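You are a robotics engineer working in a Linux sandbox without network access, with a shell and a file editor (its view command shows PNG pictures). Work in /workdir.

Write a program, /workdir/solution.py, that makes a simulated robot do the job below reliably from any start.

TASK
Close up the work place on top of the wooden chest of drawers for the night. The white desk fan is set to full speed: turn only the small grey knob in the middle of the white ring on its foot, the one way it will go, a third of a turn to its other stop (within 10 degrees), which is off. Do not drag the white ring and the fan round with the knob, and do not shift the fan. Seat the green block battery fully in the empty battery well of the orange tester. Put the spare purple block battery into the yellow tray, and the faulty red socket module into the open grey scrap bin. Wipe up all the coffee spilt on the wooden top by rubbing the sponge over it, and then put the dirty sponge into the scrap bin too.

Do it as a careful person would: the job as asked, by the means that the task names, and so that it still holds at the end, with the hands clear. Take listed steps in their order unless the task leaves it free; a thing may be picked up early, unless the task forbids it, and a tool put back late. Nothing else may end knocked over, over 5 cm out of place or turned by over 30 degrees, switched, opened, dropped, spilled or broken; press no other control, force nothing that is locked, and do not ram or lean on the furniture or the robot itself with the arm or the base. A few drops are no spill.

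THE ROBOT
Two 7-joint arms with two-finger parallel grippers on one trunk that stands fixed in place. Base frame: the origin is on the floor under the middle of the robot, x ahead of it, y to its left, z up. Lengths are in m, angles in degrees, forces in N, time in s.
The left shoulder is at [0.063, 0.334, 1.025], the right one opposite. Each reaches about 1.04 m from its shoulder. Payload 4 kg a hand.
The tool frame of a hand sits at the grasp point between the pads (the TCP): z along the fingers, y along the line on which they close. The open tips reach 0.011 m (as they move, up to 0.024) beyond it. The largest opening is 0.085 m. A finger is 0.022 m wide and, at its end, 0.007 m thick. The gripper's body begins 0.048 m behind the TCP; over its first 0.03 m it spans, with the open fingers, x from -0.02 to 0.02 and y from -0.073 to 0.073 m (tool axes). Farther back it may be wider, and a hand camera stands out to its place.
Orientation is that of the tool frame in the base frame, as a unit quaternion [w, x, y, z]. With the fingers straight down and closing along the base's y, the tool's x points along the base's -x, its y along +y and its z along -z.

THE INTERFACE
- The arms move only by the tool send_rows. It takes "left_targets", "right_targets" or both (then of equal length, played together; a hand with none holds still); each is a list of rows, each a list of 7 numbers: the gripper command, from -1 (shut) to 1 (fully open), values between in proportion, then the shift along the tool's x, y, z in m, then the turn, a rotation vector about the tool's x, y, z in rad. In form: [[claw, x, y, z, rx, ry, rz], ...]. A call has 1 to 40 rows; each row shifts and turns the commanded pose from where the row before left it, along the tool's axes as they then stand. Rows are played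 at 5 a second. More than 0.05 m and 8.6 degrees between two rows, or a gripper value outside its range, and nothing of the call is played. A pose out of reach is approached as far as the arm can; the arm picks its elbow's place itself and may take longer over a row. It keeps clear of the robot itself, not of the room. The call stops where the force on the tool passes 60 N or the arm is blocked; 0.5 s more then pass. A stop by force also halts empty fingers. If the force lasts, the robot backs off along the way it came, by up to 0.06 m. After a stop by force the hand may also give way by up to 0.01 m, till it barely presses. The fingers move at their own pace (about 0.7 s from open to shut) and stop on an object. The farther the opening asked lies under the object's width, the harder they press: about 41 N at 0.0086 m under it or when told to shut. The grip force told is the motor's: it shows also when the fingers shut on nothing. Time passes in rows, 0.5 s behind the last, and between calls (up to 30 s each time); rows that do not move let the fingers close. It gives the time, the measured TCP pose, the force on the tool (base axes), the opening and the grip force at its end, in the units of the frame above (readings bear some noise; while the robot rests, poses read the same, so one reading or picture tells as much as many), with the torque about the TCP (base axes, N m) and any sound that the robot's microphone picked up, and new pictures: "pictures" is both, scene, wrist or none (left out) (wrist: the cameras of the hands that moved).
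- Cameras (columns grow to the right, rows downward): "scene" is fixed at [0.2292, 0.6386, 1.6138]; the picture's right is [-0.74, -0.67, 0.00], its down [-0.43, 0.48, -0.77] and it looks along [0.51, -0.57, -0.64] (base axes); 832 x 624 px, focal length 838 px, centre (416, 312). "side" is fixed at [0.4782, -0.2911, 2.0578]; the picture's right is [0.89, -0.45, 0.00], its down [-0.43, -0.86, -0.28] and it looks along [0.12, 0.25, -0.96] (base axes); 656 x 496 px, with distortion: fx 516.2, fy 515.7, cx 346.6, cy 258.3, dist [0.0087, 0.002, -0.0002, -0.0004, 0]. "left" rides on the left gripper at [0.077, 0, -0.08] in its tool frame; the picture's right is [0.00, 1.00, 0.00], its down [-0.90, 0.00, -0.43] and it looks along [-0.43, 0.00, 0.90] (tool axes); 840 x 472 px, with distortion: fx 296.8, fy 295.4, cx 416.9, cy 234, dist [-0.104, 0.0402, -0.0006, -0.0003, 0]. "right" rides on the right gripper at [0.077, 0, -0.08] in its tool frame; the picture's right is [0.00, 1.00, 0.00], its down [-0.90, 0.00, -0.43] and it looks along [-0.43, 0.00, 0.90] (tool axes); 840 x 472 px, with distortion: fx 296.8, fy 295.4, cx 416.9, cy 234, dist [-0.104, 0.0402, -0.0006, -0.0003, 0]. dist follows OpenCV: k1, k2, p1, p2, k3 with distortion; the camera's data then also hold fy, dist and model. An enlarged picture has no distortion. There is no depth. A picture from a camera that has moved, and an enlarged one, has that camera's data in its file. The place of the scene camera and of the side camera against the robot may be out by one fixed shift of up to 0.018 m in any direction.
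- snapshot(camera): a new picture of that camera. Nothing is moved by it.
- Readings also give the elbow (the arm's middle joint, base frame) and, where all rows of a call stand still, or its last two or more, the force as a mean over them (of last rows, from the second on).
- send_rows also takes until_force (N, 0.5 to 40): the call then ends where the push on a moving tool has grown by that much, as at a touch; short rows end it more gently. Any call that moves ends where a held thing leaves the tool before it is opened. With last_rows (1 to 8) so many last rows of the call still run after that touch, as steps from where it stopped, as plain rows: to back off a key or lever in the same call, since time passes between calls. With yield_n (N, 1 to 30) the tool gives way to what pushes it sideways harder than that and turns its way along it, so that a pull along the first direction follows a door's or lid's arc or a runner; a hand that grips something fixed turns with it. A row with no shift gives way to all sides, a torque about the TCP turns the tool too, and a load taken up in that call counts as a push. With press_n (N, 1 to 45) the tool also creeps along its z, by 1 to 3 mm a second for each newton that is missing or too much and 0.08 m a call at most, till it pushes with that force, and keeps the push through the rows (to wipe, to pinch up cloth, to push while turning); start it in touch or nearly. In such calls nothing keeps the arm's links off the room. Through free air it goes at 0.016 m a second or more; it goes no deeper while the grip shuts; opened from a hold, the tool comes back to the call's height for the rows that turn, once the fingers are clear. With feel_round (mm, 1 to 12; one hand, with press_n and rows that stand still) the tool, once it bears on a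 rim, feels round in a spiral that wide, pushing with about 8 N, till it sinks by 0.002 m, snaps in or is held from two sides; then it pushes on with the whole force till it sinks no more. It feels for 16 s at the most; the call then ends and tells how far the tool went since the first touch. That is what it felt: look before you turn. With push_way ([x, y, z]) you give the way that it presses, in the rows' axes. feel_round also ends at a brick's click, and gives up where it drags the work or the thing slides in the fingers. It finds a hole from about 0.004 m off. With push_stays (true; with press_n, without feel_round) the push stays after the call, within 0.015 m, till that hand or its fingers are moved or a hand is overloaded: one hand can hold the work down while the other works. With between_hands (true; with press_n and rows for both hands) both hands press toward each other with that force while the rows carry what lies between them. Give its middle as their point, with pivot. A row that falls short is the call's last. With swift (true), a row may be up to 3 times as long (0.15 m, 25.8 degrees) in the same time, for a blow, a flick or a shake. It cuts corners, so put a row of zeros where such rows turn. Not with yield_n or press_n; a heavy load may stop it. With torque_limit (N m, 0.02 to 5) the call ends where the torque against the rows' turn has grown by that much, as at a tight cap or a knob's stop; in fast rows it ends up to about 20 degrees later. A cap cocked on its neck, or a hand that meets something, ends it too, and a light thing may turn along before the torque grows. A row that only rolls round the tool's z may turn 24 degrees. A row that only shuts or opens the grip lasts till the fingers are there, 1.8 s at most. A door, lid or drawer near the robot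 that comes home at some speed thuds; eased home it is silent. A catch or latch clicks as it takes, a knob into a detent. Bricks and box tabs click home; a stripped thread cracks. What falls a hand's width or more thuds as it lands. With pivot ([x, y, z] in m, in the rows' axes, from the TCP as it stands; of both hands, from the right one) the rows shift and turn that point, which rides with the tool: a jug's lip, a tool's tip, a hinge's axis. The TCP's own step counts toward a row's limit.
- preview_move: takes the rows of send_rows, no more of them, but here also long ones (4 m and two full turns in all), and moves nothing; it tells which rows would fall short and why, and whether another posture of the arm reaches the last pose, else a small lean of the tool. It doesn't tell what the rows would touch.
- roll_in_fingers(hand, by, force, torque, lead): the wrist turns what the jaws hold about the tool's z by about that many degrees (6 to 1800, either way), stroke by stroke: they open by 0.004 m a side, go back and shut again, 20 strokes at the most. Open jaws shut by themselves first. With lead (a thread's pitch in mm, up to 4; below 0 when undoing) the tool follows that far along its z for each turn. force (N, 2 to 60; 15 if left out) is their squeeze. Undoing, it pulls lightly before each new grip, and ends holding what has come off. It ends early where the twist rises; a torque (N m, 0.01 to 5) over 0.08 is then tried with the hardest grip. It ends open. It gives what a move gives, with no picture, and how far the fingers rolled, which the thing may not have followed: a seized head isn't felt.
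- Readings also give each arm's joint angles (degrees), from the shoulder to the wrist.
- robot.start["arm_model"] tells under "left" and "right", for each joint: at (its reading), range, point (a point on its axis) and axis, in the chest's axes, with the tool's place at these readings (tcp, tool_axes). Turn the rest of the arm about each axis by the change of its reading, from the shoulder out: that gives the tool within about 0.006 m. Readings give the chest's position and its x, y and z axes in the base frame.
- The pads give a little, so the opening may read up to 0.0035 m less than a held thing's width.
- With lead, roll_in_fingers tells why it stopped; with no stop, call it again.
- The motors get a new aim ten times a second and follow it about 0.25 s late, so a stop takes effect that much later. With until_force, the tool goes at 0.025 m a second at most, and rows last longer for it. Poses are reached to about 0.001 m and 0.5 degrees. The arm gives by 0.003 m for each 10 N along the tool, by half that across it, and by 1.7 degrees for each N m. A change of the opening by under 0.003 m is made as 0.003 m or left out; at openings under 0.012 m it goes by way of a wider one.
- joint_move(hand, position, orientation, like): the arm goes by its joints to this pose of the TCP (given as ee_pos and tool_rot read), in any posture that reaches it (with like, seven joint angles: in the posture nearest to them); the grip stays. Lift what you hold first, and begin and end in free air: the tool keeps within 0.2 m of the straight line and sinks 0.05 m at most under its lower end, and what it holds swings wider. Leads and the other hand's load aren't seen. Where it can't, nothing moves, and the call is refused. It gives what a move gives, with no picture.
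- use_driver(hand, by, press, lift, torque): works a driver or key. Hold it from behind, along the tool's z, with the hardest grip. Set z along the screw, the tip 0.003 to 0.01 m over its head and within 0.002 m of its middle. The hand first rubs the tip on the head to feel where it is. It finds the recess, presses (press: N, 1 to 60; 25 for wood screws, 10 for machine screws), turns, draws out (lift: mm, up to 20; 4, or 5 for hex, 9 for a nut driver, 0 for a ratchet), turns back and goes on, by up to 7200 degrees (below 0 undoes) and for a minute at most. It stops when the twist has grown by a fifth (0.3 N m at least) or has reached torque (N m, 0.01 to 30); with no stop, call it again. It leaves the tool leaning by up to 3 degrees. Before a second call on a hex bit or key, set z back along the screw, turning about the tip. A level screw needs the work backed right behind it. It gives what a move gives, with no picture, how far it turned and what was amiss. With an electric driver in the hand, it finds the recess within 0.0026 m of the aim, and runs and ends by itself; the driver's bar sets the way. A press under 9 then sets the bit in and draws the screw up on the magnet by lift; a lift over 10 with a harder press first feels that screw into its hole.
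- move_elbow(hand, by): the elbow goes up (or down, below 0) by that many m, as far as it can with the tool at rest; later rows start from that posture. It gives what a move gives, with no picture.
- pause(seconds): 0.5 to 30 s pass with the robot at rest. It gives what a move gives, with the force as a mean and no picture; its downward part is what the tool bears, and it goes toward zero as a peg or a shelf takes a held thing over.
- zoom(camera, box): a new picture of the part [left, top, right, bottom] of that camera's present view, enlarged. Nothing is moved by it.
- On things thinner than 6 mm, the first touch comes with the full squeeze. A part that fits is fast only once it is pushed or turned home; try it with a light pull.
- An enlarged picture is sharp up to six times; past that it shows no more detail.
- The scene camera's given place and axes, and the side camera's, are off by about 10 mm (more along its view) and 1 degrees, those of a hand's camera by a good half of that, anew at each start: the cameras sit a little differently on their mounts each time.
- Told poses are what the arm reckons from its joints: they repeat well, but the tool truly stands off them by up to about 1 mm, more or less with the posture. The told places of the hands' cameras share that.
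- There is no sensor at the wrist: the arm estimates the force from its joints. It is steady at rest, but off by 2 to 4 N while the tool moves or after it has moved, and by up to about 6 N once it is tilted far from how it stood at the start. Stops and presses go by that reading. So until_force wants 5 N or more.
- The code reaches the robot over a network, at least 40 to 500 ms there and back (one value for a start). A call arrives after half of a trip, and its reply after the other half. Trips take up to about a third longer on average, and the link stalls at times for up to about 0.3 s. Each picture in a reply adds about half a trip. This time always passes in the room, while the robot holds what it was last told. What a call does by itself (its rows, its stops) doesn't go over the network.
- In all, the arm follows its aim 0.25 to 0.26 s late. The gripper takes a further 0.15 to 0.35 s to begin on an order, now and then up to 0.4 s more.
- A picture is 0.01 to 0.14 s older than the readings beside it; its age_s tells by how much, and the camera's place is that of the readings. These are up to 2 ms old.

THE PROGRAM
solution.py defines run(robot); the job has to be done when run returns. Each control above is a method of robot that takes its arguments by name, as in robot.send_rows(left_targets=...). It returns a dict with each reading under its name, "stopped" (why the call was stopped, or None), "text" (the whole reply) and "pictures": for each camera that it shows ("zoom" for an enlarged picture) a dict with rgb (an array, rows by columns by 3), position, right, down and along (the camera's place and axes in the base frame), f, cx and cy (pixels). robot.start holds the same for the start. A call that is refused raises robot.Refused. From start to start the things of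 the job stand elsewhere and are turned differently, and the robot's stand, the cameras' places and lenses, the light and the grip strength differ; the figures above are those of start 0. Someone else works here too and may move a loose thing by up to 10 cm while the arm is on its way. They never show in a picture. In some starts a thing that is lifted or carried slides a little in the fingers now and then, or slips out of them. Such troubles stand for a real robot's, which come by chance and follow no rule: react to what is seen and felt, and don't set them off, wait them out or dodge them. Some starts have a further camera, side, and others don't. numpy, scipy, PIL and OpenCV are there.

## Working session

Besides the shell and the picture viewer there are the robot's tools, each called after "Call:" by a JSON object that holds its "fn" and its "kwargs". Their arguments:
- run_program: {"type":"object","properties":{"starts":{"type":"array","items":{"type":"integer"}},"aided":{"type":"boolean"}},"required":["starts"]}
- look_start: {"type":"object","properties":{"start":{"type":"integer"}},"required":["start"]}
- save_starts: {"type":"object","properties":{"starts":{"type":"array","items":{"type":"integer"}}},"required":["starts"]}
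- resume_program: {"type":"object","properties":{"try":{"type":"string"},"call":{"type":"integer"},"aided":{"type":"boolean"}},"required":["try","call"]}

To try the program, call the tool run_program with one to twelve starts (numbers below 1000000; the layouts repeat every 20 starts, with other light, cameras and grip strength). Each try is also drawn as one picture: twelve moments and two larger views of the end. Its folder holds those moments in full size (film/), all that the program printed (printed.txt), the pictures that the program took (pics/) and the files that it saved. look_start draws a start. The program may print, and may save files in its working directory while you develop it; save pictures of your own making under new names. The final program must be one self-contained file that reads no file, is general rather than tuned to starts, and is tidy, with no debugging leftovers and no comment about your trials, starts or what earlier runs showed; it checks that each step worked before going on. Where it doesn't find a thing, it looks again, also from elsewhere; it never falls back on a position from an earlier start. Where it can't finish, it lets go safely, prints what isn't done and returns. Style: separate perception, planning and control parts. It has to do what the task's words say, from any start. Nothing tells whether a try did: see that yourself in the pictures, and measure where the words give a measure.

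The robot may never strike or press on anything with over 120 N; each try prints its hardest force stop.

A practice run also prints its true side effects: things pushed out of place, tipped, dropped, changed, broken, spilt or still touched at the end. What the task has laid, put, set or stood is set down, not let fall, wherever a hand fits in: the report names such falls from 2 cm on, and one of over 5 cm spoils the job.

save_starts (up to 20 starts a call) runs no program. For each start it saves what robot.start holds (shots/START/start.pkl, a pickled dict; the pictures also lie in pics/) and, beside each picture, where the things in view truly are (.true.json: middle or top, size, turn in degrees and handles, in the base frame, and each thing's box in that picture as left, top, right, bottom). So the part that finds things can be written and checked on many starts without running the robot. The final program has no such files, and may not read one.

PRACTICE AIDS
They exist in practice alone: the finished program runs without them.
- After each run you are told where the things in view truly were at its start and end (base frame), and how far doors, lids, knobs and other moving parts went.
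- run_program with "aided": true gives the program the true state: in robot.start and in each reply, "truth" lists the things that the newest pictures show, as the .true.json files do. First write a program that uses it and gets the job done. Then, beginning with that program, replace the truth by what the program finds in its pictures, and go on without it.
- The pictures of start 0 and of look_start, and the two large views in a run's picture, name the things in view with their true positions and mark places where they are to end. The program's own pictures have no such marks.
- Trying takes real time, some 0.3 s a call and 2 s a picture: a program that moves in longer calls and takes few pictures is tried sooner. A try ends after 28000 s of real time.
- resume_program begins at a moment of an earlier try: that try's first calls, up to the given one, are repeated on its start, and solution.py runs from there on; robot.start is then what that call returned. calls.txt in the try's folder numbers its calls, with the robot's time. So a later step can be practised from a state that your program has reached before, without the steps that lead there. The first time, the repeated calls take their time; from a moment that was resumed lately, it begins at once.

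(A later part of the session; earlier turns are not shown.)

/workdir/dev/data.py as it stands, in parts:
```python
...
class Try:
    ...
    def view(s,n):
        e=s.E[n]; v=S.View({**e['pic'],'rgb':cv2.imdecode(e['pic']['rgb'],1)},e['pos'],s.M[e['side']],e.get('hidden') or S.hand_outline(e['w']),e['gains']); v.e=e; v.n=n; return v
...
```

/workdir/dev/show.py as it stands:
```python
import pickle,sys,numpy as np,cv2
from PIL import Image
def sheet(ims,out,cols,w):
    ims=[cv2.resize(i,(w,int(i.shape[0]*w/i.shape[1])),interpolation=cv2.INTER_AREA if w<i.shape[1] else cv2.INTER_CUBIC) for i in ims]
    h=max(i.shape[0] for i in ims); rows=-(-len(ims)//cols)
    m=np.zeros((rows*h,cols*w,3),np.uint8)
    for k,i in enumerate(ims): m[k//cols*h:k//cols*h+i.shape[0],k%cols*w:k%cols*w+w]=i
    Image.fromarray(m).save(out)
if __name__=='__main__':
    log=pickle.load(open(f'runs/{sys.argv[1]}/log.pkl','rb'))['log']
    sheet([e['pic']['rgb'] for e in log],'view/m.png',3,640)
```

Call:
{"fn": "run_program", "kwargs": {"starts": [220,221,225,228,229,230,231,232,233,235,238,239], "aided": true}}

```text
start 220: the program ran to its end; ended at 351 s after 253 calls; force stops 0; side effects: sponge is still touched; picture: runs/029_start220/film.png
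truly, at the start (base frame, m): desk fan speed dial middle [0.697, -0.413, 0.887], turned to 120.0 degrees (shut 0.0, open 120.0); block battery middle [0.578, -0.325, 0.848], turned 152.0 degrees; battery well top [0.681, -0.115, 0.86], turned 180.0 degrees; block battery middle [0.761, -0.237, 0.848], turned 14.0 degrees; parts tray middle [0.84, -0.07, 0.848], turned -90.0 degrees; socket module middle [0.596, 0.055, 0.849], turned -31.0 degrees; scrap bin middle [0.868, 0.187, 0.902], turned -162.0 degrees; sponge middle [0.671, 0.314, 0.856]; tester switch middle [0.624, -0.074, 0.881], slid to 0.0 (shut 0.0, open 0.016)
truly, at the end (base frame, m): desk fan speed dial middle [0.697, -0.413, 0.887], turned to 0.0 degrees (shut 0.0, open 120.0); block battery middle [0.679, -0.115, 0.868], turned -179.0 degrees; battery well top [0.679, -0.116, 0.86], turned 180.0 degrees; block battery middle [0.855, -0.092, 0.85], turned 45.0 degrees; parts tray middle [0.84, -0.07, 0.848], turned -90.0 degrees; socket module middle [0.903, 0.182, 0.853], turned -32.0 degrees; scrap bin middle [0.868, 0.187, 0.902], turned -162.0 degrees; sponge middle [0.491, 0.416, 1.079]; desk fan vanes middle [0.724, -0.421, 1.105], turned to 461399.1 degrees (shut 0.0, open 180.0); kitchen scale tare button middle [0.584, 0.415, 0.859], slid to -0.0 (shut 0.0, open 0.002); desk fan middle [0.764, -0.432, 1.039], turned -105.0 degrees; kitchen scale middle [0.67, 0.47, 0.849], turned -90.0 degrees; tester switch middle [0.623, -0.074, 0.881], slid to 0.0 (shut 0.0, open 0.016); continuity tester middle [0.649, -0.09, 0.861], turned 180.0 degrees
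truly, parts that move: desk fan speed dial turns from 0 (shut) to 120 (open) degrees: 120 at the start, -0 to 120 on the way, 0 at the end; tester switch slides from 0 (shut) to 16 (open) mm: 0 at the start, 0 to 0 on the way, 0 at the end; desk fan vanes turns from 0 (shut) to 180 (open) degrees: 107977 at the start, 107977 to 461399 on the way, 461399 at the end; kitchen scale tare button slides from 0 (shut) to 2 (open) mm: -0 at the start, -0 to -0 on the way, -0 at the end; top left drawer unit drawer slides from 0 (shut) to 353 (open) mm: 0 at the start, 0 to 0 on the way, 0 at the end; silver terminal screw turns from 0 (shut) to 720 (open) degrees: 0 at the start, 0 to 0 on the way, 0 at the end; brass terminal screw turns from 0 (shut) to 720 (open) degrees: 0 at the start, 0 to 0 on the way, 0 at the end; top right drawer unit drawer slides from 0 (shut) to 353 (open) mm: 0 at the start, 0 to 0 on the way, 0 at the end

start 221: the program ran to its end; ended at 505 s after 332 calls; force stops 0; side effects: none; picture: runs/029_start221/film.png
truly, at the start (base frame, m): desk fan speed dial middle [0.697, -0.463, 0.887], turned to 120.0 degrees (shut 0.0, open 120.0); block battery middle [0.622, -0.218, 0.848], turned -5.0 degrees; battery well top [0.681, -0.165, 0.86], turned 180.0 degrees; block battery middle [0.68, -0.055, 0.848], turned 89.0 degrees; parts tray middle [0.84, -0.12, 0.848], turned -90.0 degrees; socket module middle [0.597, -0.026, 0.849], turned 168.0 degrees; scrap bin middle [0.865, 0.096, 0.902], turned 105.0 degrees; sponge middle [0.599, 0.192, 0.856]
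truly, at the end (base frame, m): desk fan speed dial middle [0.697, -0.463, 0.887], turned to 0.0 degrees (shut 0.0, open 120.0); block battery middle [0.679, -0.166, 0.868], turned 179.0 degrees; battery well top [0.679, -0.166, 0.86], turned 180.0 degrees; block battery middle [0.853, -0.145, 0.85], turned 44.0 degrees; parts tray middle [0.84, -0.12, 0.848], turned -90.0 degrees; socket module middle [0.899, 0.076, 0.853], turned 156.0 degrees; scrap bin middle [0.865, 0.096, 0.902], turned 105.0 degrees; sponge middle [0.904, 0.099, 0.875]; desk fan vanes middle [0.724, -0.471, 1.105], turned to 707817.9 degrees (shut 0.0, open 180.0); kitchen scale tare button middle [0.584, 0.365, 0.859], slid to -0.0 (shut 0.0, open 0.002); kitchen scale middle [0.67, 0.42, 0.849], turned -90.0 degrees; desk fan middle [0.764, -0.482, 1.039], turned -105.0 degrees; tester switch middle [0.622, -0.124, 0.881], slid to 0.0 (shut 0.0, open 0.016); continuity tester middle [0.648, -0.14, 0.861], turned 180.0 degrees; parts bin middle [0.7, 0.78, 1.16], turned -90.0 degrees
truly, parts that move: desk fan speed dial turns from 0 (shut) to 120 (open) degrees: 120 at the start, -0 to 120 on the way, 0 at the end; desk fan vanes turns from 0 (shut) to 180 (open) degrees: 108482 at the start, 108482 to 707818 on the way, 707818 at the end; tester switch slides from 0 (shut) to 16 (open) mm: 0 at the start, 0 to 0 on the way, 0 at the end; kitchen scale tare button slides from 0 (shut) to 2 (open) mm: -0 at the start, -0 to -0 on the way, -0 at the end; top left drawer unit drawer slides from 0 (shut) to 353 (open) mm: 0 at the start, 0 to 0 on the way, 0 at the end; brass terminal screw turns from 0 (shut) to 720 (open) degrees: 0 at the start, 0 to 0 on the way, 0 at the end; silver terminal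 screw turns from 0 (shut) to 720 (open) degrees: 0 at the start, 0 to 0 on the way, 0 at the end; top right drawer unit drawer slides from 0 (shut) to 353 (open) mm: 0 at the start, 0 to 0 on the way, 0 at the end

start 225: the program ran to its end; ended at 413 s after 264 calls; force stops 0; side effects: none; picture: runs/029_start225/film.png
truly, at the start (base frame, m): desk fan speed dial middle [0.697, -0.363, 0.887], turned to 120.0 degrees (shut 0.0, open 120.0); block battery middle [0.589, -0.164, 0.848], turned -137.0 degrees; battery well top [0.681, -0.065, 0.86], turned 180.0 degrees; block battery middle [0.588, -0.263, 0.848], turned 76.0 degrees; parts tray middle [0.84, -0.02, 0.848], turned -90.0 degrees; socket module middle [0.622, 0.082, 0.849], turned -177.0 degrees; scrap bin middle [0.85, 0.251, 0.902], turned -25.0 degrees; sponge middle [0.661, 0.304, 0.856]; tester switch middle [0.624, -0.024, 0.881], slid to 0.0 (shut 0.0, open 0.016); continuity tester middle [0.65, -0.04, 0.861], turned 180.0 degrees
truly, at the end (base frame, m): desk fan speed dial middle [0.697, -0.363, 0.887], turned to 0.0 degrees (shut 0.0, open 120.0); block battery middle [0.681, -0.065, 0.868], turned 179.0 degrees; battery well top [0.681, -0.065, 0.86], turned 180.0 degrees; block battery middle [0.854, 0.001, 0.85], turned 135.0 degrees; parts tray middle [0.84, -0.02, 0.848], turned -90.0 degrees; socket module middle [0.886, 0.255, 0.853], turned -159.0 degrees; scrap bin middle [0.85, 0.251, 0.902], turned -25.0 degrees; sponge middle [0.838, 0.218, 0.868]; desk fan vanes middle [0.724, -0.371, 1.105], turned to 468747.2 degrees (shut 0.0, open 180.0); kitchen scale tare button middle [0.584, 0.465, 0.859], slid to -0.0 (shut 0.0, open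 0.002); desk fan middle [0.765, -0.382, 1.039], turned -105.0 degrees; kitchen scale middle [0.67, 0.52, 0.849], turned -90.0 degrees
truly, parts that move: desk fan speed dial turns from 0 (shut) to 120 (open) degrees: 120 at the start, -0 to 120 on the way, 0 at the end; tester switch slides from 0 (shut) to 16 (open) mm: 0 at the start, 0 to 0 on the way, 0 at the end; desk fan vanes turns from 0 (shut) to 180 (open) degrees: 81310.8 at the start, 81310.8 to 468747 on the way, 468747 at the end; kitchen scale tare button slides from 0 (shut) to 2 (open) mm: -0 at the start, -0 to -0 on the way, -0 at the end; silver terminal screw turns from 0 (shut) to 720 (open) degrees: 0 at the start, 0 to 0 on the way, 0 at the end; brass terminal screw turns from 0 (shut) to 720 (open) degrees: 0 at the start, 0 to 0 on the way, 0 at the end; top left drawer unit drawer slides from 0 (shut) to 353 (open) mm: 0 at the start, 0 to 0 on the way, 0 at the end; top right drawer unit drawer slides from 0 (shut) to 353 (open) mm: 0 at the start, 0 to 0 on the way, 0 at the end

start 228: the program ran to its end; ended at 330 s after 231 calls; force stops 0; side effects: none; picture: runs/029_start228/film.png
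truly, at the start (base frame, m): desk fan speed dial middle [0.697, -0.413, 0.887], turned to 120.0 degrees (shut 0.0, open 120.0); block battery middle [0.656, -0.235, 0.848], turned -17.0 degrees; battery well top [0.681, -0.115, 0.86], turned 180.0 degrees; block battery middle [0.783, -0.223, 0.848], turned 128.0 degrees; parts tray middle [0.84, -0.07, 0.848], turned -90.0 degrees; socket module middle [0.743, -0.136, 0.849], turned 81.0 degrees; scrap bin middle [0.868, 0.157, 0.902], turned -81.0 degrees; sponge middle [0.619, 0.32, 0.856]; desk fan vanes middle [0.724, -0.421, 1.105], turned to 48144.2 degrees (shut 0.0, open 180.0); tester switch middle [0.624, -0.074, 0.881], slid to 0.0 (shut 0.0, open 0.016); continuity tester middle [0.65, -0.09, 0.861], turned 180.0 degrees
truly, at the end (base frame, m): desk fan speed dial middle [0.697, -0.413, 0.887], turned to 0.0 degrees (shut 0.0, open 120.0); block battery middle [0.679, -0.116, 0.868], turned 179.0 degrees; battery well top [0.68, -0.116, 0.86], turned 179.0 degrees; block battery middle [0.829, -0.1, 0.85], turned 158.0 degrees; parts tray middle [0.84, -0.07, 0.848], turned -90.0 degrees; socket module middle [0.901, 0.146, 0.853], turned 56.0 degrees; scrap bin middle [0.868, 0.157, 0.902], turned -81.0 degrees; sponge middle [0.888, 0.162, 0.875]; desk fan vanes middle [0.724, -0.421, 1.105], turned to 417053.7 degrees (shut 0.0, open 180.0); kitchen scale tare button middle [0.584, 0.415, 0.859], slid to -0.0 (shut 0.0, open 0.002); desk fan middle [0.764, -0.432, 1.039], turned -105.0 degrees; kitchen scale middle [0.67, 0.47, 0.849], turned -90.0 degrees; tester switch middle [0.623, -0.074, 0.881], slid to 0.0 (shut 0.0, open 0.016); continuity tester middle [0.649, -0.09, 0.861], turned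 179.0 degrees
truly, parts that move: desk fan speed dial turns from 0 (shut) to 120 (open) degrees: 120 at the start, -0 to 120 on the way, 0 at the end; desk fan vanes turns from 0 (shut) to 180 (open) degrees: 48144.2 at the start, 48144.2 to 417054 on the way, 417054 at the end; tester switch slides from 0 (shut) to 16 (open) mm: 0 at the start, 0 to 0 on the way, 0 at the end; kitchen scale tare button slides from 0 (shut) to 2 (open) mm: -0 at the start, -0 to -0 on the way, -0 at the end; top left drawer unit drawer slides from 0 (shut) to 353 (open) mm: 0 at the start, 0 to 0 on the way, 0 at the end; brass terminal screw turns from 0 (shut) to 720 (open) degrees: 0 at the start, 0 to 0 on the way, 0 at the end; silver terminal screw turns from 0 (shut) to 720 (open) degrees: 0 at the start, 0 to 0 on the way, 0 at the end; top right drawer unit drawer slides from 0 (shut) to 353 (open) mm: 0 at the start, 0 to 0 on the way, 0 at the end

start 229: the program ran to its end; ended at 390 s after 288 calls; force stops 0; side effects: sponge was let fall 3 cm into its place; picture: runs/029_start229/film.png
truly, at the start (base frame, m): desk fan speed dial middle [0.697, -0.363, 0.887], turned to 120.0 degrees (shut 0.0, open 120.0); block battery middle [0.639, -0.133, 0.848], turned 117.0 degrees; battery well top [0.681, -0.065, 0.86], turned 180.0 degrees; block battery middle [0.762, -0.178, 0.848], turned 24.0 degrees; parts tray middle [0.84, -0.02, 0.848], turned -90.0 degrees; socket module middle [0.575, 0.092, 0.849], turned -80.0 degrees; scrap bin middle [0.828, 0.271, 0.902], turned -176.0 degrees; sponge middle [0.604, 0.285, 0.856]; tester switch middle [0.624, -0.024, 0.881], slid to 0.0 (shut 0.0, open 0.016)
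truly, at the end (base frame, m): desk fan speed dial middle [0.697, -0.363, 0.887], turned to 0.3 degrees (shut 0.0, open 120.0); block battery middle [0.679, -0.065, 0.868], turned -180.0 degrees; battery well top [0.679, -0.066, 0.86], turned 180.0 degrees; block battery middle [0.86, -0.015, 0.85], turned 99.0 degrees; parts tray middle [0.84, -0.02, 0.848], turned -90.0 degrees; socket module middle [0.858, 0.221, 0.853], turned -17.0 degrees; scrap bin middle [0.828, 0.271, 0.902], turned -176.0 degrees; sponge middle [0.829, 0.289, 0.86]; desk fan vanes middle [0.724, -0.371, 1.105], turned to 464267.3 degrees (shut 0.0, open 180.0); kitchen scale tare button middle [0.584, 0.465, 0.859], slid to -0.0 (shut 0.0, open 0.002); desk fan middle [0.765, -0.382, 1.039], turned -105.0 degrees; kitchen scale middle [0.67, 0.52, 0.849], turned -90.0 degrees
truly, parts that move: desk fan speed dial turns from 0 (shut) to 120 (open) degrees: 120 at the start, 0.3 to 120 on the way, 0.3 at the end; tester switch slides from 0 (shut) to 16 (open) mm: 0 at the start, 0 to 0 on the way, 0 at the end; desk fan vanes turns from 0 (shut) to 180 (open) degrees: 109535 at the start, 109535 to 464267 on the way, 464267 at the end; kitchen scale tare button slides from 0 (shut) to 2 (open) mm: -0 at the start, -0 to -0 on the way, -0 at the end; silver terminal screw turns from 0 (shut) to 720 (open) degrees: 0 at the start, 0 to 0 on the way, 0 at the end; brass terminal screw turns from 0 (shut) to 720 (open) degrees: 0 at the start, 0 to 0 on the way, 0 at the end; top left drawer unit drawer slides from 0 (shut) to 353 (open) mm: 0 at the start, 0 to 0 on the way, 0 at the end; top right drawer unit drawer slides from 0 (shut) to 353 (open) mm: 0 at the start, 0 to 0 on the way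, 0 at the end

start 230: the program ran to its end; ended at 336 s after 248 calls; force stops 0; side effects: sponge was let fall 3 cm into its place; picture: runs/029_start230/film.png
truly, at the start (base frame, m): desk fan speed dial middle [0.747, -0.413, 0.887], turned to 120.0 degrees (shut 0.0, open 120.0); block battery middle [0.633, 0.011, 0.848], turned 98.0 degrees; battery well top [0.731, -0.115, 0.86], turned 180.0 degrees; block battery middle [0.616, -0.376, 0.848], turned -53.0 degrees; parts tray middle [0.89, -0.07, 0.848], turned -90.0 degrees; socket module middle [0.812, 0.146, 0.849], turned -151.0 degrees; scrap bin middle [0.93, 0.21, 0.902], turned 180.0 degrees; sponge middle [0.643, 0.263, 0.856]
truly, at the end (base frame, m): desk fan speed dial middle [0.747, -0.413, 0.887], turned to 0.0 degrees (shut 0.0, open 120.0); block battery middle [0.73, -0.114, 0.868], turned -180.0 degrees; battery well top [0.729, -0.116, 0.86], turned 180.0 degrees; block battery middle [0.902, -0.048, 0.85], turned -37.0 degrees; parts tray middle [0.89, -0.07, 0.848], turned -90.0 degrees; socket module middle [0.974, 0.181, 0.853], turned 15.0 degrees; scrap bin middle [0.93, 0.21, 0.902], turned 180.0 degrees; sponge middle [0.95, 0.237, 0.86]; desk fan vanes middle [0.774, -0.421, 1.105], turned to 445869.4 degrees (shut 0.0, open 180.0); kitchen scale tare button middle [0.634, 0.415, 0.859], slid to -0.0 (shut 0.0, open 0.002); kitchen scale middle [0.72, 0.47, 0.849], turned -90.0 degrees; desk fan middle [0.814, -0.432, 1.039], turned -105.0 degrees; tester switch middle [0.673, -0.074, 0.881], slid to 0.0 (shut 0.0, open 0.016)
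truly, parts that move: desk fan speed dial turns from 0 (shut) to 120 (open) degrees: 120 at the start, -0 to 120 on the way, 0 at the end; desk fan vanes turns from 0 (shut) to 180 (open) degrees: 109493 at the start, 109493 to 445869 on the way, 445869 at the end; tester switch slides from 0 (shut) to 16 (open) mm: 0 at the start, 0 to 0 on the way, 0 at the end; kitchen scale tare button slides from 0 (shut) to 2 (open) mm: -0 at the start, -0 to -0 on the way, -0 at the end; top left drawer unit drawer slides from 0 (shut) to 353 (open) mm: 0 at the start, 0 to 0 on the way, 0 at the end; top right drawer unit drawer slides from 0 (shut) to 353 (open) mm: 0 at the start, 0 to 0 on the way, 0 at the end; brass terminal screw turns from 0 (shut) to 720 (open) degrees: 0 at the start, 0 to 0 on the way, 0 at the end; silver terminal screw turns from 0 (shut) to 720 (open) degrees: 0 at the start, 0 to 0 on the way, 0 at the end

start 231: the program ran to its end; ended at 352 s after 243 calls; force stops 0; side effects: sponge was let fall 3 cm into its place; picture: runs/029_start231/film.png
truly, at the start (base frame, m): desk fan speed dial middle [0.697, -0.413, 0.887], turned to 120.0 degrees (shut 0.0, open 120.0); block battery middle [0.634, 0.004, 0.848], turned 103.0 degrees; battery well top [0.681, -0.115, 0.86], turned 180.0 degrees; block battery middle [0.594, -0.37, 0.848], turned 77.0 degrees; parts tray middle [0.84, -0.07, 0.848], turned -90.0 degrees; socket module middle [0.58, -0.002, 0.849], turned -125.0 degrees; scrap bin middle [0.88, 0.132, 0.902], turned 174.0 degrees; sponge middle [0.652, 0.239, 0.856]; tester switch middle [0.624, -0.074, 0.881], slid to 0.0 (shut 0.0, open 0.016)
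truly, at the end (base frame, m): desk fan speed dial middle [0.697, -0.413, 0.887], turned to 0.1 degrees (shut 0.0, open 120.0); block battery middle [0.679, -0.116, 0.868], turned 180.0 degrees; battery well top [0.679, -0.115, 0.86], turned 180.0 degrees; block battery middle [0.853, -0.094, 0.85], turned -132.0 degrees; parts tray middle [0.84, -0.07, 0.848], turned -90.0 degrees; socket module middle [0.907, 0.078, 0.853], turned -174.0 degrees; scrap bin middle [0.881, 0.131, 0.902], turned 174.0 degrees; sponge middle [0.899, 0.132, 0.86]; desk fan vanes middle [0.724, -0.421, 1.105], turned to 445025.4 degrees (shut 0.0, open 180.0); kitchen scale tare button middle [0.584, 0.415, 0.859], slid to -0.0 (shut 0.0, open 0.002); desk fan middle [0.764, -0.432, 1.039], turned -105.0 degrees; kitchen scale middle [0.67, 0.47, 0.849], turned -90.0 degrees; tester switch middle [0.623, -0.074, 0.881], slid to 0.0 (shut 0.0, open 0.016); continuity tester middle [0.648, -0.09, 0.861], turned 180.0 degrees
truly, parts that move: desk fan speed dial turns from 0 (shut) to 120 (open) degrees: 120 at the start, 0.1 to 120 on the way, 0.1 at the end; tester switch slides from 0 (shut) to 16 (open) mm: 0 at the start, 0 to 0 on the way, 0 at the end; desk fan vanes turns from 0 (shut) to 180 (open) degrees: 109324 at the start, 109324 to 445025 on the way, 445025 at the end; kitchen scale tare button slides from 0 (shut) to 2 (open) mm: -0 at the start, -0 to -0 on the way, -0 at the end; top left drawer unit drawer slides from 0 (shut) to 353 (open) mm: 0 at the start, 0 to 0 on the way, 0 at the end; silver terminal screw turns from 0 (shut) to 720 (open) degrees: 0 at the start, 0 to 0 on the way, 0 at the end; brass terminal screw turns from 0 (shut) to 720 (open) degrees: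 0 at the start, 0 to 0 on the way, 0 at the end; top right drawer unit drawer slides from 0 (shut) to 353 (open) mm: 0 at the start, 0 to 0 on the way, 0 at the end

start 232: the program ran to its end; ended at 383 s after 288 calls; force stops 0; side effects: none; picture: runs/029_start232/film.png
truly, at the start (base frame, m): desk fan speed dial middle [0.697, -0.463, 0.887], turned to 120.0 degrees (shut 0.0, open 120.0); block battery middle [0.562, -0.367, 0.848], turned -15.0 degrees; battery well top [0.681, -0.165, 0.86], turned 180.0 degrees; block battery middle [0.676, -0.258, 0.848], turned 154.0 degrees; parts tray middle [0.84, -0.12, 0.848], turned -90.0 degrees; socket module middle [0.76, -0.059, 0.849], turned 53.0 degrees; scrap bin middle [0.92, 0.144, 0.902], turned 0.0 degrees; sponge middle [0.669, 0.204, 0.856]; tester switch middle [0.624, -0.124, 0.881], slid to 0.0 (shut 0.0, open 0.016)
truly, at the end (base frame, m): desk fan speed dial middle [0.697, -0.463, 0.887], turned to 0.0 degrees (shut 0.0, open 120.0); block battery middle [0.679, -0.165, 0.868], turned 180.0 degrees; battery well top [0.68, -0.166, 0.86], turned 180.0 degrees; block battery middle [0.852, -0.146, 0.85], turned -132.0 degrees; parts tray middle [0.84, -0.12, 0.848], turned -90.0 degrees; socket module middle [0.962, 0.127, 0.853], turned 11.0 degrees; scrap bin middle [0.92, 0.144, 0.902], turned 0.0 degrees; sponge middle [0.933, 0.173, 0.891]; desk fan vanes middle [0.724, -0.471, 1.105], turned to 403391.9 degrees (shut 0.0, open 180.0); kitchen scale tare button middle [0.584, 0.365, 0.859], slid to -0.0 (shut 0.0, open 0.002); kitchen scale middle [0.67, 0.42, 0.849], turned -90.0 degrees; desk fan middle [0.764, -0.482, 1.039], turned -105.0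 degrees; tester switch middle [0.623, -0.124, 0.881], slid to 0.0 (shut 0.0, open 0.016); continuity tester middle [0.649, -0.14, 0.861], turned 180.0 degrees; parts bin middle [0.7, 0.78, 1.16], turned -90.0 degrees
truly, parts that move: desk fan speed dial turns from 0 (shut) to 120 (open) degrees: 120 at the start, -0 to 120 on the way, 0 at the end; tester switch slides from 0 (shut) to 16 (open) mm: 0 at the start, 0 to 0 on the way, 0 at the end; desk fan vanes turns from 0 (shut) to 180 (open) degrees: 81226.5 at the start, 81226.5 to 403392 on the way, 403392 at the end; kitchen scale tare button slides from 0 (shut) to 2 (open) mm: -0 at the start, -0 to -0 on the way, -0 at the end; top left drawer unit drawer slides from 0 (shut) to 353 (open) mm: 0 at the start, 0 to 0 on the way, 0 at the end; brass terminal screw turns from 0 (shut) to 720 (open) degrees: 0 at the start, 0 to 0 on the way, 0 at the end; silver terminal screw turns from 0 (shut) to 720 (open) degrees: 0 at the start, 0 to 0 on the way, 0 at the end; top right drawer unit drawer slides from 0 (shut) to 353 (open) mm: 0 at the start, 0 to 0 on the way, 0 at the end

start 233: the program ran to its end; ended at 366 s after 259 calls; force stops 0; side effects: sponge was dropped, not set down; sponge was let fall 10 cm into its place; picture: runs/029_start233/film.png
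truly, at the start (base frame, m): desk fan speed dial middle [0.697, -0.363, 0.887], turned to 120.0 degrees (shut 0.0, open 120.0); block battery middle [0.668, -0.175, 0.848], turned -19.0 degrees; battery well top [0.681, -0.065, 0.86], turned 180.0 degrees; block battery middle [0.742, -0.187, 0.848], turned -18.0 degrees; parts tray middle [0.84, -0.02, 0.848], turned -90.0 degrees; socket module middle [0.655, 0.079, 0.849], turned 106.0 degrees; scrap bin middle [0.868, 0.231, 0.902], turned -6.0 degrees; sponge middle [0.687, 0.357, 0.856]; desk fan vanes middle [0.724, -0.371, 1.105], turned to 48355.0 degrees (shut 0.0, open 180.0); tester switch middle [0.624, -0.024, 0.881], slid to 0.0 (shut 0.0, open 0.016); continuity tester middle [0.65, -0.04, 0.861], turned 180.0 degrees; desk fan middle [0.765, -0.382, 1.039], turned -105.0 degrees
truly, at the end (base frame, m): desk fan speed dial middle [0.697, -0.363, 0.887], turned to 0.3 degrees (shut 0.0, open 120.0); block battery middle [0.679, -0.065, 0.868], turned -180.0 degrees; battery well top [0.679, -0.066, 0.86], turned 180.0 degrees; block battery middle [0.853, -0.044, 0.85], turned 13.0 degrees; parts tray middle [0.84, -0.02, 0.848], turned -90.0 degrees; socket module middle [0.902, 0.24, 0.853], turned 119.0 degrees; scrap bin middle [0.868, 0.231, 0.902], turned -6.0 degrees; sponge middle [0.876, 0.226, 0.873]; desk fan vanes middle [0.724, -0.371, 1.105], turned to 469778.7 degrees (shut 0.0, open 180.0); kitchen scale tare button middle [0.584, 0.465, 0.859], slid to -0.0 (shut 0.0, open 0.002); desk fan middle [0.765, -0.382, 1.039], turned -105.0 degrees; kitchen scale middle [0.67, 0.52, 0.849], turned -90.0 degrees
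truly, parts that move: desk fan speed dial turns from 0 (shut) to 120 (open) degrees: 120 at the start, 0.3 to 120 on the way, 0.3 at the end; desk fan vanes turns from 0 (shut) to 180 (open) degrees: 48355 at the start, 48355 to 469779 on the way, 469779 at the end; tester switch slides from 0 (shut) to 16 (open) mm: 0 at the start, 0 to 0 on the way, 0 at the end; kitchen scale tare button slides from 0 (shut) to 2 (open) mm: -0 at the start, -0 to -0 on the way, -0 at the end; brass terminal screw turns from 0 (shut) to 720 (open) degrees: 0 at the start, 0 to 0 on the way, 0 at the end; silver terminal screw turns from 0 (shut) to 720 (open) degrees: 0 at the start, 0 to 0 on the way, 0 at the end; top left drawer unit drawer slides from 0 (shut) to 353 (open) mm: 0 at the start, 0 to 0 on the way, 0 at the end; top right drawer unit drawer slides from 0 (shut) to 353 (open) mm: 0 at the start, 0 to 0 on the way, 0 at the end

start 235: the program ran to its end; ended at 440 s after 260 calls; force stops 0; side effects: sponge was dropped, not set down; sponge was let fall 12 cm into its place; picture: runs/029_start235/film.png
truly, at the start (base frame, m): desk fan speed dial middle [0.697, -0.413, 0.887], turned to 120.0 degrees (shut 0.0, open 120.0); block battery middle [0.562, -0.379, 0.848], turned -86.0 degrees; battery well top [0.681, -0.115, 0.86], turned 180.0 degrees; block battery middle [0.737, -0.224, 0.848], turned 168.0 degrees; parts tray middle [0.84, -0.07, 0.848], turned -90.0 degrees; socket module middle [0.597, 0.179, 0.849], turned 106.0 degrees; scrap bin middle [0.849, 0.175, 0.902], turned -13.0 degrees; sponge middle [0.685, 0.294, 0.856]; tester switch middle [0.624, -0.074, 0.881], slid to 0.0 (shut 0.0, open 0.016); desk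 fan vanes middle [0.724, -0.421, 1.105], turned to 47638.4 degrees (shut 0.0, open 180.0); continuity tester middle [0.65, -0.09, 0.861], turned 180.0 degrees
truly, at the end (base frame, m): desk fan speed dial middle [0.697, -0.413, 0.887], turned to 0.0 degrees (shut 0.0, open 120.0); block battery middle [0.678, -0.116, 0.868], turned -180.0 degrees; battery well top [0.679, -0.116, 0.86], turned 180.0 degrees; block battery middle [0.852, -0.095, 0.85], turned -132.0 degrees; parts tray middle [0.84, -0.07, 0.848], turned -90.0 degrees; socket module middle [0.88, 0.155, 0.853], turned 123.0 degrees; scrap bin middle [0.849, 0.175, 0.902], turned -13.0 degrees; sponge middle [0.874, 0.237, 0.86]; desk fan vanes middle [0.724, -0.421, 1.105], turned to 476956.6 degrees (shut 0.0, open 180.0); kitchen scale tare button middle [0.584, 0.415, 0.859], slid to -0.0 (shut 0.0, open 0.002); desk fan middle [0.764, -0.432, 1.039], turned -105.0 degrees; kitchen scale middle [0.67, 0.47, 0.849], turned -90.0 degrees; tester switch middle [0.622, -0.074, 0.881], slid to 0.0 (shut 0.0, open 0.016); continuity tester middle [0.648, -0.09, 0.861], turned 180.0 degrees
truly, parts that move: desk fan speed dial turns from 0 (shut) to 120 (open) degrees: 120 at the start, -0 to 120 on the way, 0 at the end; tester switch slides from 0 (shut) to 16 (open) mm: 0 at the start, 0 to 0 on the way, 0 at the end; desk fan vanes turns from 0 (shut) to 180 (open) degrees: 47638.4 at the start, 47638.4 to 476957 on the way, 476957 at the end; kitchen scale tare button slides from 0 (shut) to 2 (open) mm: -0 at the start, -0 to -0 on the way, -0 at the end; top left drawer unit drawer slides from 0 (shut) to 353 (open) mm: 0 at the start, 0 to 0 on the way, 0 at the end; silver terminal screw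 turns from 0 (shut) to 720 (open) degrees: 0 at the start, 0 to 0 on the way, 0 at the end; brass terminal screw turns from 0 (shut) to 720 (open) degrees: 0 at the start, 0 to 0 on the way, 0 at the end; top right drawer unit drawer slides from 0 (shut) to 353 (open) mm: 0 at the start, 0 to 0 on the way, 0 at the end

start 238: the program ran to its end; ended at 344 s after 222 calls; force stops 0; side effects: none; picture: runs/029_start238/film.png
truly, at the start (base frame, m): desk fan speed dial middle [0.697, -0.463, 0.887], turned to 120.0 degrees (shut 0.0, open 120.0); block battery middle [0.599, -0.277, 0.848], turned -121.0 degrees; battery well top [0.681, -0.165, 0.86], turned 180.0 degrees; block battery middle [0.681, -0.264, 0.848], turned 49.0 degrees; parts tray middle [0.84, -0.12, 0.848], turned -90.0 degrees; socket module middle [0.754, -0.139, 0.849], turned 89.0 degrees; scrap bin middle [0.815, 0.131, 0.902], turned 1.0 degrees; sponge middle [0.624, 0.26, 0.856]; tester switch middle [0.624, -0.124, 0.881], slid to 0.0 (shut 0.0, open 0.016)
truly, at the end (base frame, m): desk fan speed dial middle [0.697, -0.463, 0.887], turned to 0.1 degrees (shut 0.0, open 120.0); block battery middle [0.679, -0.166, 0.868], turned 180.0 degrees; battery well top [0.68, -0.166, 0.86], turned 180.0 degrees; block battery middle [0.853, -0.144, 0.85], turned 49.0 degrees; parts tray middle [0.84, -0.12, 0.848], turned -90.0 degrees; socket module middle [0.833, 0.148, 0.853], turned 39.0 degrees; scrap bin middle [0.815, 0.131, 0.902], turned 1.0 degrees; sponge middle [0.823, 0.105, 0.87]; desk fan vanes middle [0.724, -0.471, 1.105], turned to 467755.1 degrees (shut 0.0, open 180.0); kitchen scale tare button middle [0.584, 0.365, 0.859],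 slid to -0.0 (shut 0.0, open 0.002); kitchen scale middle [0.67, 0.42, 0.849], turned -90.0 degrees; desk fan middle [0.764, -0.482, 1.039], turned -105.0 degrees; tester switch middle [0.623, -0.124, 0.881], slid to 0.0 (shut 0.0, open 0.016); continuity tester middle [0.649, -0.14, 0.861], turned 180.0 degrees; parts bin middle [0.7, 0.78, 1.16], turned -90.0 degrees
truly, parts that move: desk fan speed dial turns from 0 (shut) to 120 (open) degrees: 120 at the start, 0.1 to 120 on the way, 0.1 at the end; tester switch slides from 0 (shut) to 16 (open) mm: 0 at the start, 0 to 0 on the way, 0 at the end; desk fan vanes turns from 0 (shut) to 180 (open) degrees: 105112 at the start, 105112 to 467755 on the way, 467755 at the end; kitchen scale tare button slides from 0 (shut) to 2 (open) mm: -0 at the start, -0 to -0 on the way, -0 at the end; top left drawer unit drawer slides from 0 (shut) to 353 (open) mm: 0 at the start, 0 to 0 on the way, 0 at the end; brass terminal screw turns from 0 (shut) to 720 (open) degrees: 0 at the start, 0 to 0 on the way, 0 at the end; silver terminal screw turns from 0 (shut) to 720 (open) degrees: 0 at the start, 0 to 0 on the way, -0 at the end; top right drawer unit drawer slides from 0 (shut) to 353 (open) mm: 0 at the start, 0 to 0 on the way, 0 at the end

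start 239: the program ran to its end; ended at 339 s after 244 calls; force stops 0; side effects: none; picture: runs/029_start239/film.png
truly, at the start (base frame, m): desk fan speed dial middle [0.697, -0.463, 0.887], turned to 120.0 degrees (shut 0.0, open 120.0); block battery middle [0.571, -0.318, 0.848], turned -153.0 degrees; battery well top [0.681, -0.165, 0.86], turned 180.0 degrees; block battery middle [0.633, -0.25, 0.848], turned 88.0 degrees; parts tray middle [0.84, -0.12, 0.848], turned -90.0 degrees; socket module middle [0.946, -0.032, 0.849], turned 142.0 degrees; scrap bin middle [0.908, 0.217, 0.902], turned -5.0 degrees; sponge middle [0.634, 0.243, 0.856]; tester switch middle [0.624, -0.124, 0.881], slid to 0.0 (shut 0.0, open 0.016)
truly, at the end (base frame, m): desk fan speed dial middle [0.697, -0.463, 0.887], turned to 0.1 degrees (shut 0.0, open 120.0); block battery middle [0.679, -0.165, 0.868], turned 180.0 degrees; battery well top [0.68, -0.165, 0.86], turned 180.0 degrees; block battery middle [0.855, -0.143, 0.85], turned -137.0 degrees; parts tray middle [0.84, -0.12, 0.848], turned -90.0 degrees; socket module middle [0.899, 0.227, 0.853], turned -180.0 degrees; scrap bin middle [0.908, 0.217, 0.902], turned -5.0 degrees; sponge middle [0.909, 0.229, 0.879]; desk fan vanes middle [0.724, -0.471, 1.105], turned to 445417.7 degrees (shut 0.0, open 180.0); kitchen scale tare button middle [0.584, 0.365, 0.859], slid to -0.0 (shut 0.0, open 0.002); kitchen scale middle [0.67, 0.42, 0.849], turned -90.0 degrees; desk fan middle [0.765, -0.481, 1.039], turned -105.0 degrees; tester switch middle [0.623, -0.124, 0.881], slid to 0.0 (shut 0.0, open 0.016); continuity tester middle [0.649, -0.14, 0.861], turned 180.0 degrees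; parts bin middle [0.7, 0.78, 1.16], turned -90.0 degrees
truly, parts that move: desk fan speed dial turns from 0 (shut) to 120 (open) degrees: 120 at the start, 0.1 to 120 on the way, 0.1 at the end; tester switch slides from 0 (shut) to 16 (open) mm: 0 at the start, 0 to 0 on the way, 0 at the end; desk fan vanes turns from 0 (shut) to 180 (open) degrees: 108356 at the start, 108356 to 445418 on the way, 445418 at the end; kitchen scale tare button slides from 0 (shut) to 2 (open) mm: -0 at the start, -0 to -0 on the way, -0 at the end; top left drawer unit drawer slides from 0 (shut) to 353 (open) mm: 0 at the start, 0 to 0 on the way, 0 at the end; brass terminal screw turns from 0 (shut) to 720 (open) degrees: 0 at the start, 0 to 0 on the way, 0 at the end; silver terminal screw turns from 0 (shut) to 720 (open) degrees: 0 at the start, 0 to 0 on the way, 0 at the end; top right drawer unit drawer slides from 0 (shut) to 353 (open) mm: 0 at the start, 0 to 0 on the way, 0 at the end
```

```bash
cd /workdir; for r in runs/029_*; do echo $r $(grep -E 'stirred' $r/log.txt | awk '{print $3}' | tr '\n' ' ') '|' $(awk '/wipe up/{on=1} on' $r/log.txt | grep -E 'plan |SLIP|MISSED|TROUBLE' | sed -E 's/.*(ForWiping|IntoBin|OntoTable) (l|r)[a-z]* (w[0-9]+ p[0-9]+) sk[-0-9]+ (L[0-9]+) c[0-9]+ (f[0-9]+).*/\1 \2 \3 \4 \5;/' | tr '\n' ' '); done; grep -E 'PREVIEW|TANGLED|TROUBLE' runs/029_*/log.txt | cut -c1-220; for s in 220 233 235; do awk '/put the sponge/{on=1} on' runs/029_start$s/log.txt | tail -12 | sed 's/array//g; s/  */ /g' | cut -c1-150; done
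```

```text
runs/029_start220 1580 0 | ForWiping l w60 p0 L0 f0; IntoBin l w60 p0 L22 f20;
runs/029_start221 0 821 24 | ForWiping r w60 p24 L24 f0; OntoTable r w60 p24 L24 f0; IntoBin l w60 p30 L36 f15;
runs/029_start225 2962 0 | ForWiping l w60 p24 L24 f0; IntoBin l w60 p24 L19 f23;
runs/029_start228 0 | ForWiping l w60 p0 L0 f0; IntoBin l w60 p0 L31 f15;
runs/029_start229 2648 810 2948 814 872 996 1064 997 1077 836 995 896 | ForWiping l w60 p0 L0 f0; IntoBin l w60 p0 L16 f16;
runs/029_start230 3 6810 0 | ForWiping l w60 p12 L12 f0; OntoTable l w60 p12 L12 f0; IntoBin l w60 p15 L39 f30;
runs/029_start231 9105 2 | ForWiping l w60 p12 L12 f0; IntoBin l w60 p12 L27 f32;
runs/029_start232 13 0 | ForWiping l w60 p0 L0 f0; OntoTable l w60 p0 L0 f0; IntoBin l w60 p45 L45 f30;
runs/029_start233 14 809 571 12 | ForWiping l w60 p12 L12 f0; OntoTable l w60 p12 L12 f0; IntoBin l w60 p15 L28 f12; [317|218] MISSED sponge 0.0744 IntoBin l w60 p15 L28 f12;
runs/029_start235 0 6518 39 | ForWiping l w60 p24 L24 f0; OntoTable l w60 p24 L24 f0; IntoBin l w60 p15 L27 f11; [380|223] MISSED sponge 0.0744 IntoBin l w60 p15 L27 f11;
runs/029_start238 0 | ForWiping l w60 p12 L12 f0; IntoBin l w60 p12 L22 f11;
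runs/029_start239 0 7032 0 | ForWiping l w60 p0 L0 f0; OntoTable l w60 p0 L0 f0; IntoBin l w60 p60 L25 f27;
[337|241] . send l 1 [0.8697 0.1958 0.8914] [ 7 70 -22 21 25 69 146] [0.3, -0.1, 0.3] 0.0708 0.0 
[337|242] stirred 1580
[339|243] . send l 2 [0.866 0.1968 0.9134] [ 7 68 -22 20 25 72 147] [0.3, 0.0, -0.5] 0.0708 0.0 
[340|244] . send l 1 [0.8663 0.197 0.9126] [ 7 68 -22 20 25 72 147] [0.2, 0.0, -0.5] 0.0617 0.0 
[341|246] . send l 1 [0.8663 0.197 0.9126] [ 7 68 -22 20 25 71 147] [0.1, 0.0, -0.5] 0.0708 0.1 
[341|247] stirred 0
[344|248] . send l 9 [0.8355 0.201 1.0312] [ 9 64 -22 8 24 87 150] [0.4, 0.6, -0.5] 0.0708 0.1 
[344|249] after {'centre': [0.845, 0.204, 1.002], 'top_z': 1.029}
[344|250] in bin sponge 2.95
[350|252] . send l 27 [0.4931 0.4195 1.111 ] [-12 18 -1 73 1 89 11] [-1.2, -0.5, 0.1] 0.0708 0.0 
[351|253] . send l 1 [0.49 0.4209 1.1096] [-13 17 -1 74 0 88 12] [-0.6, -1.6, -0.4] 0.0708 0.2 
[351|253] real 870 cpu 21
[353|247] stirred 571
[355|248] . send l 1 [0.9039 0.2186 0.9106] [ 8 69 -2 18 5 64 -4] [0.7, -1.2, 0.2] 0.0708 0.1 
[356|249] . send l 1 [0.9039 0.2187 0.9108] [ 8 69 -2 18 5 64 -4] [0.8, -1.3, 0.4] 0.0619 0.0 
[358|251] . send l 1 [0.9039 0.2187 0.9106] [ 8 69 -2 18 5 64 -4] [0.8, -1.2, 0.1] 0.0708 0.0 
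[358|252] stirred 12
[360|253] . send l 9 [0.8751 0.2238 1.0279] [ 8 64 -2 10 5 79 -3] [-1.4, -0.4, -0.3] 0.0708 0.1 
[360|254] after {'centre': [0.852, 0.215, 0.974], 'top_z': 1.015}
[360|255] in bin sponge 3.48
[364|257] . send l 12 [0.4904 0.4162 1.1094] [-14 17 -4 74 1 88 10] [0.7, -0.5, 0.1] 0.0712 0.0 
[365|258] . send l 1 [0.4905 0.4216 1.1092] [-15 18 -4 74 1 89 11] [0.3, -0.3, 0.0] 0.0712 0.0 
[366|259] . send l 1 [0.4898 0.4194 1.1104] [-14 17 -4 74 1 89 11] [0.1, -1.4, 1.0] 0.0712 0.0 
[366|259] real 906 cpu 19
[420|248] . send l 1 [0.886 0.17 0.8864] [10 68 -2 27 0 59 3] [-0.5, 1.4, 1.0] 0.071 0.1 
[420|249] stirred 6518
[422|250] . send l 2 [0.881 0.1695 0.9099] [10 66 -2 26 0 62 3] [-1.0, 2.3, -0.8] 0.071 0.3 
[428|251] . send l 1 [0.8817 0.1697 0.9107] [10 66 -2 27 0 61 3] [-2.0, 2.0, -0.1] 0.0625 0.2 
[430|253] . send l 1 [0.8817 0.1697 0.9106] [10 66 -2 27 0 61 3] [-1.9, 1.8, -0.1] 0.071 0.0 
[430|254] stirred 39
[433|255] . send l 8 [0.8585 0.1752 1.0268] [10 62 -2 14 0 78 3] [-0.1, 1.2, -0.9] 0.071 0.1 
[433|256] after {'centre': [0.838, 0.191, 0.973], 'top_z': 1.015}
[433|257] in bin sponge 2.94
[439|259] . send l 13 [0.4887 0.4195 1.1089] [-11 17 1 75 -1 88 13] [0.5, 1.5, 0.3] 0.071 0.0 
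[440|260] . send l 1 [0.4898 0.4202 1.109 ] [-11 17 1 74 0 89 12] [-0.2, 1.8, 0.3] 0.071 0.0 
[440|260] real 1022 cpu 24
```

```bash
cd /workdir/dev && python3 - <<'E'
from data import *
ims=[]
for t in ('029_start220','029_start233','029_start235'):
    T=Try(t); ns=list(T.E)[-4:]; print(ns)
    for n in ns:
        v=T.view(n); ims.append(v.rgb[130:472,190:650])
sheet(ims,'/workdir/view/m.png',4,420)
E
grep -n "def sponge_stirred" -A16 ../src/b2_things.py;  grep -n "def lies_in_bin" -A16 ../src/b2_things.py
```

```text
[242, 245, 247, 250]
[247, 250, 252, 255]
[249, 252, 254, 257]
395:def sponge_stirred(before, after):
396-    """Whether the sponge lies differently in two views from one place."""
397-    changed = (is_sponge(before) ^ is_sponge(after)) & (before.open > 0) & (after.open > 0)
398-    say('   stirred', cv2.erode(changed.astype(np.uint8), np.ones((5, 5))).sum())
399-    return cv2.erode(changed.astype(np.uint8), np.ones((5, 5))).sum() > 250
400-
401-
402-def slid(held, moves):
403-    """A held thing's pose after it has slid along x and z and turned between the pads."""
404-    pad = frame(0.012 * Z)
405-    return pad @ frame(moves * (1, 0, 1), spin(Y, 1500 * moves[..., 1])) @ inverse(pad) @ held
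406-
407-
408-def find_held(kind, before, held, view):
409-    """A thing's pose in the tool frame, by matching its face against a view from when it was taken."""
410-    inside = [(0.004 - side / 2, side / 2 - 0.002) for side in kind.size[:2]]
411-    face = level_grid(np.sign((before.tool @ held)[2, 2]) * kind.size[2] / 2, 0.0006, inside)
383:def lies_in_bin(kind, view, pose):
384-    """Whether a view shows a thing's colour low down in the bin."""
385-    half = np.array(BIN.size) / 2
386-    opening, bottom = (view.region(carry(pose, box_corners((*-half[:2], low), (*half[:2], high))))
387-                       for low, high in ((half[2], half[2]), (-half[2], 0.0)))
388-    coloured = is_red(view) & (view.sat > 0.4) & (view.val > 0.1) if kind is MODULE else is_sponge(view)
389-    pixels = cv2.erode((opening & bottom & coloured & (view.open > 0)).astype(np.uint8), np.ones((3, 3))).sum()
390-    area = pixels * (length(pose[:3, 3] - half[2] * Z - view.eye) / view.focal[0]) ** 2
391-    say('   in bin', kind.name, round(area / (kind.size[1] * kind.size[2]), 2))
392-    return area > 0.25 * kind.size[1] * kind.size[2]
393-
394-
395-def sponge_stirred(before, after):
396-    """Whether the sponge lies differently in two views from one place."""
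397-    changed = (is_sponge(before) ^ is_sponge(after)) & (before.open > 0) & (after.open > 0)
398-    say('   stirred', cv2.erode(changed.astype(np.uint8), np.ones((5, 5))).sum())
399-    return cv2.erode(changed.astype(np.uint8), np.ones((5, 5))).sum() > 250
```

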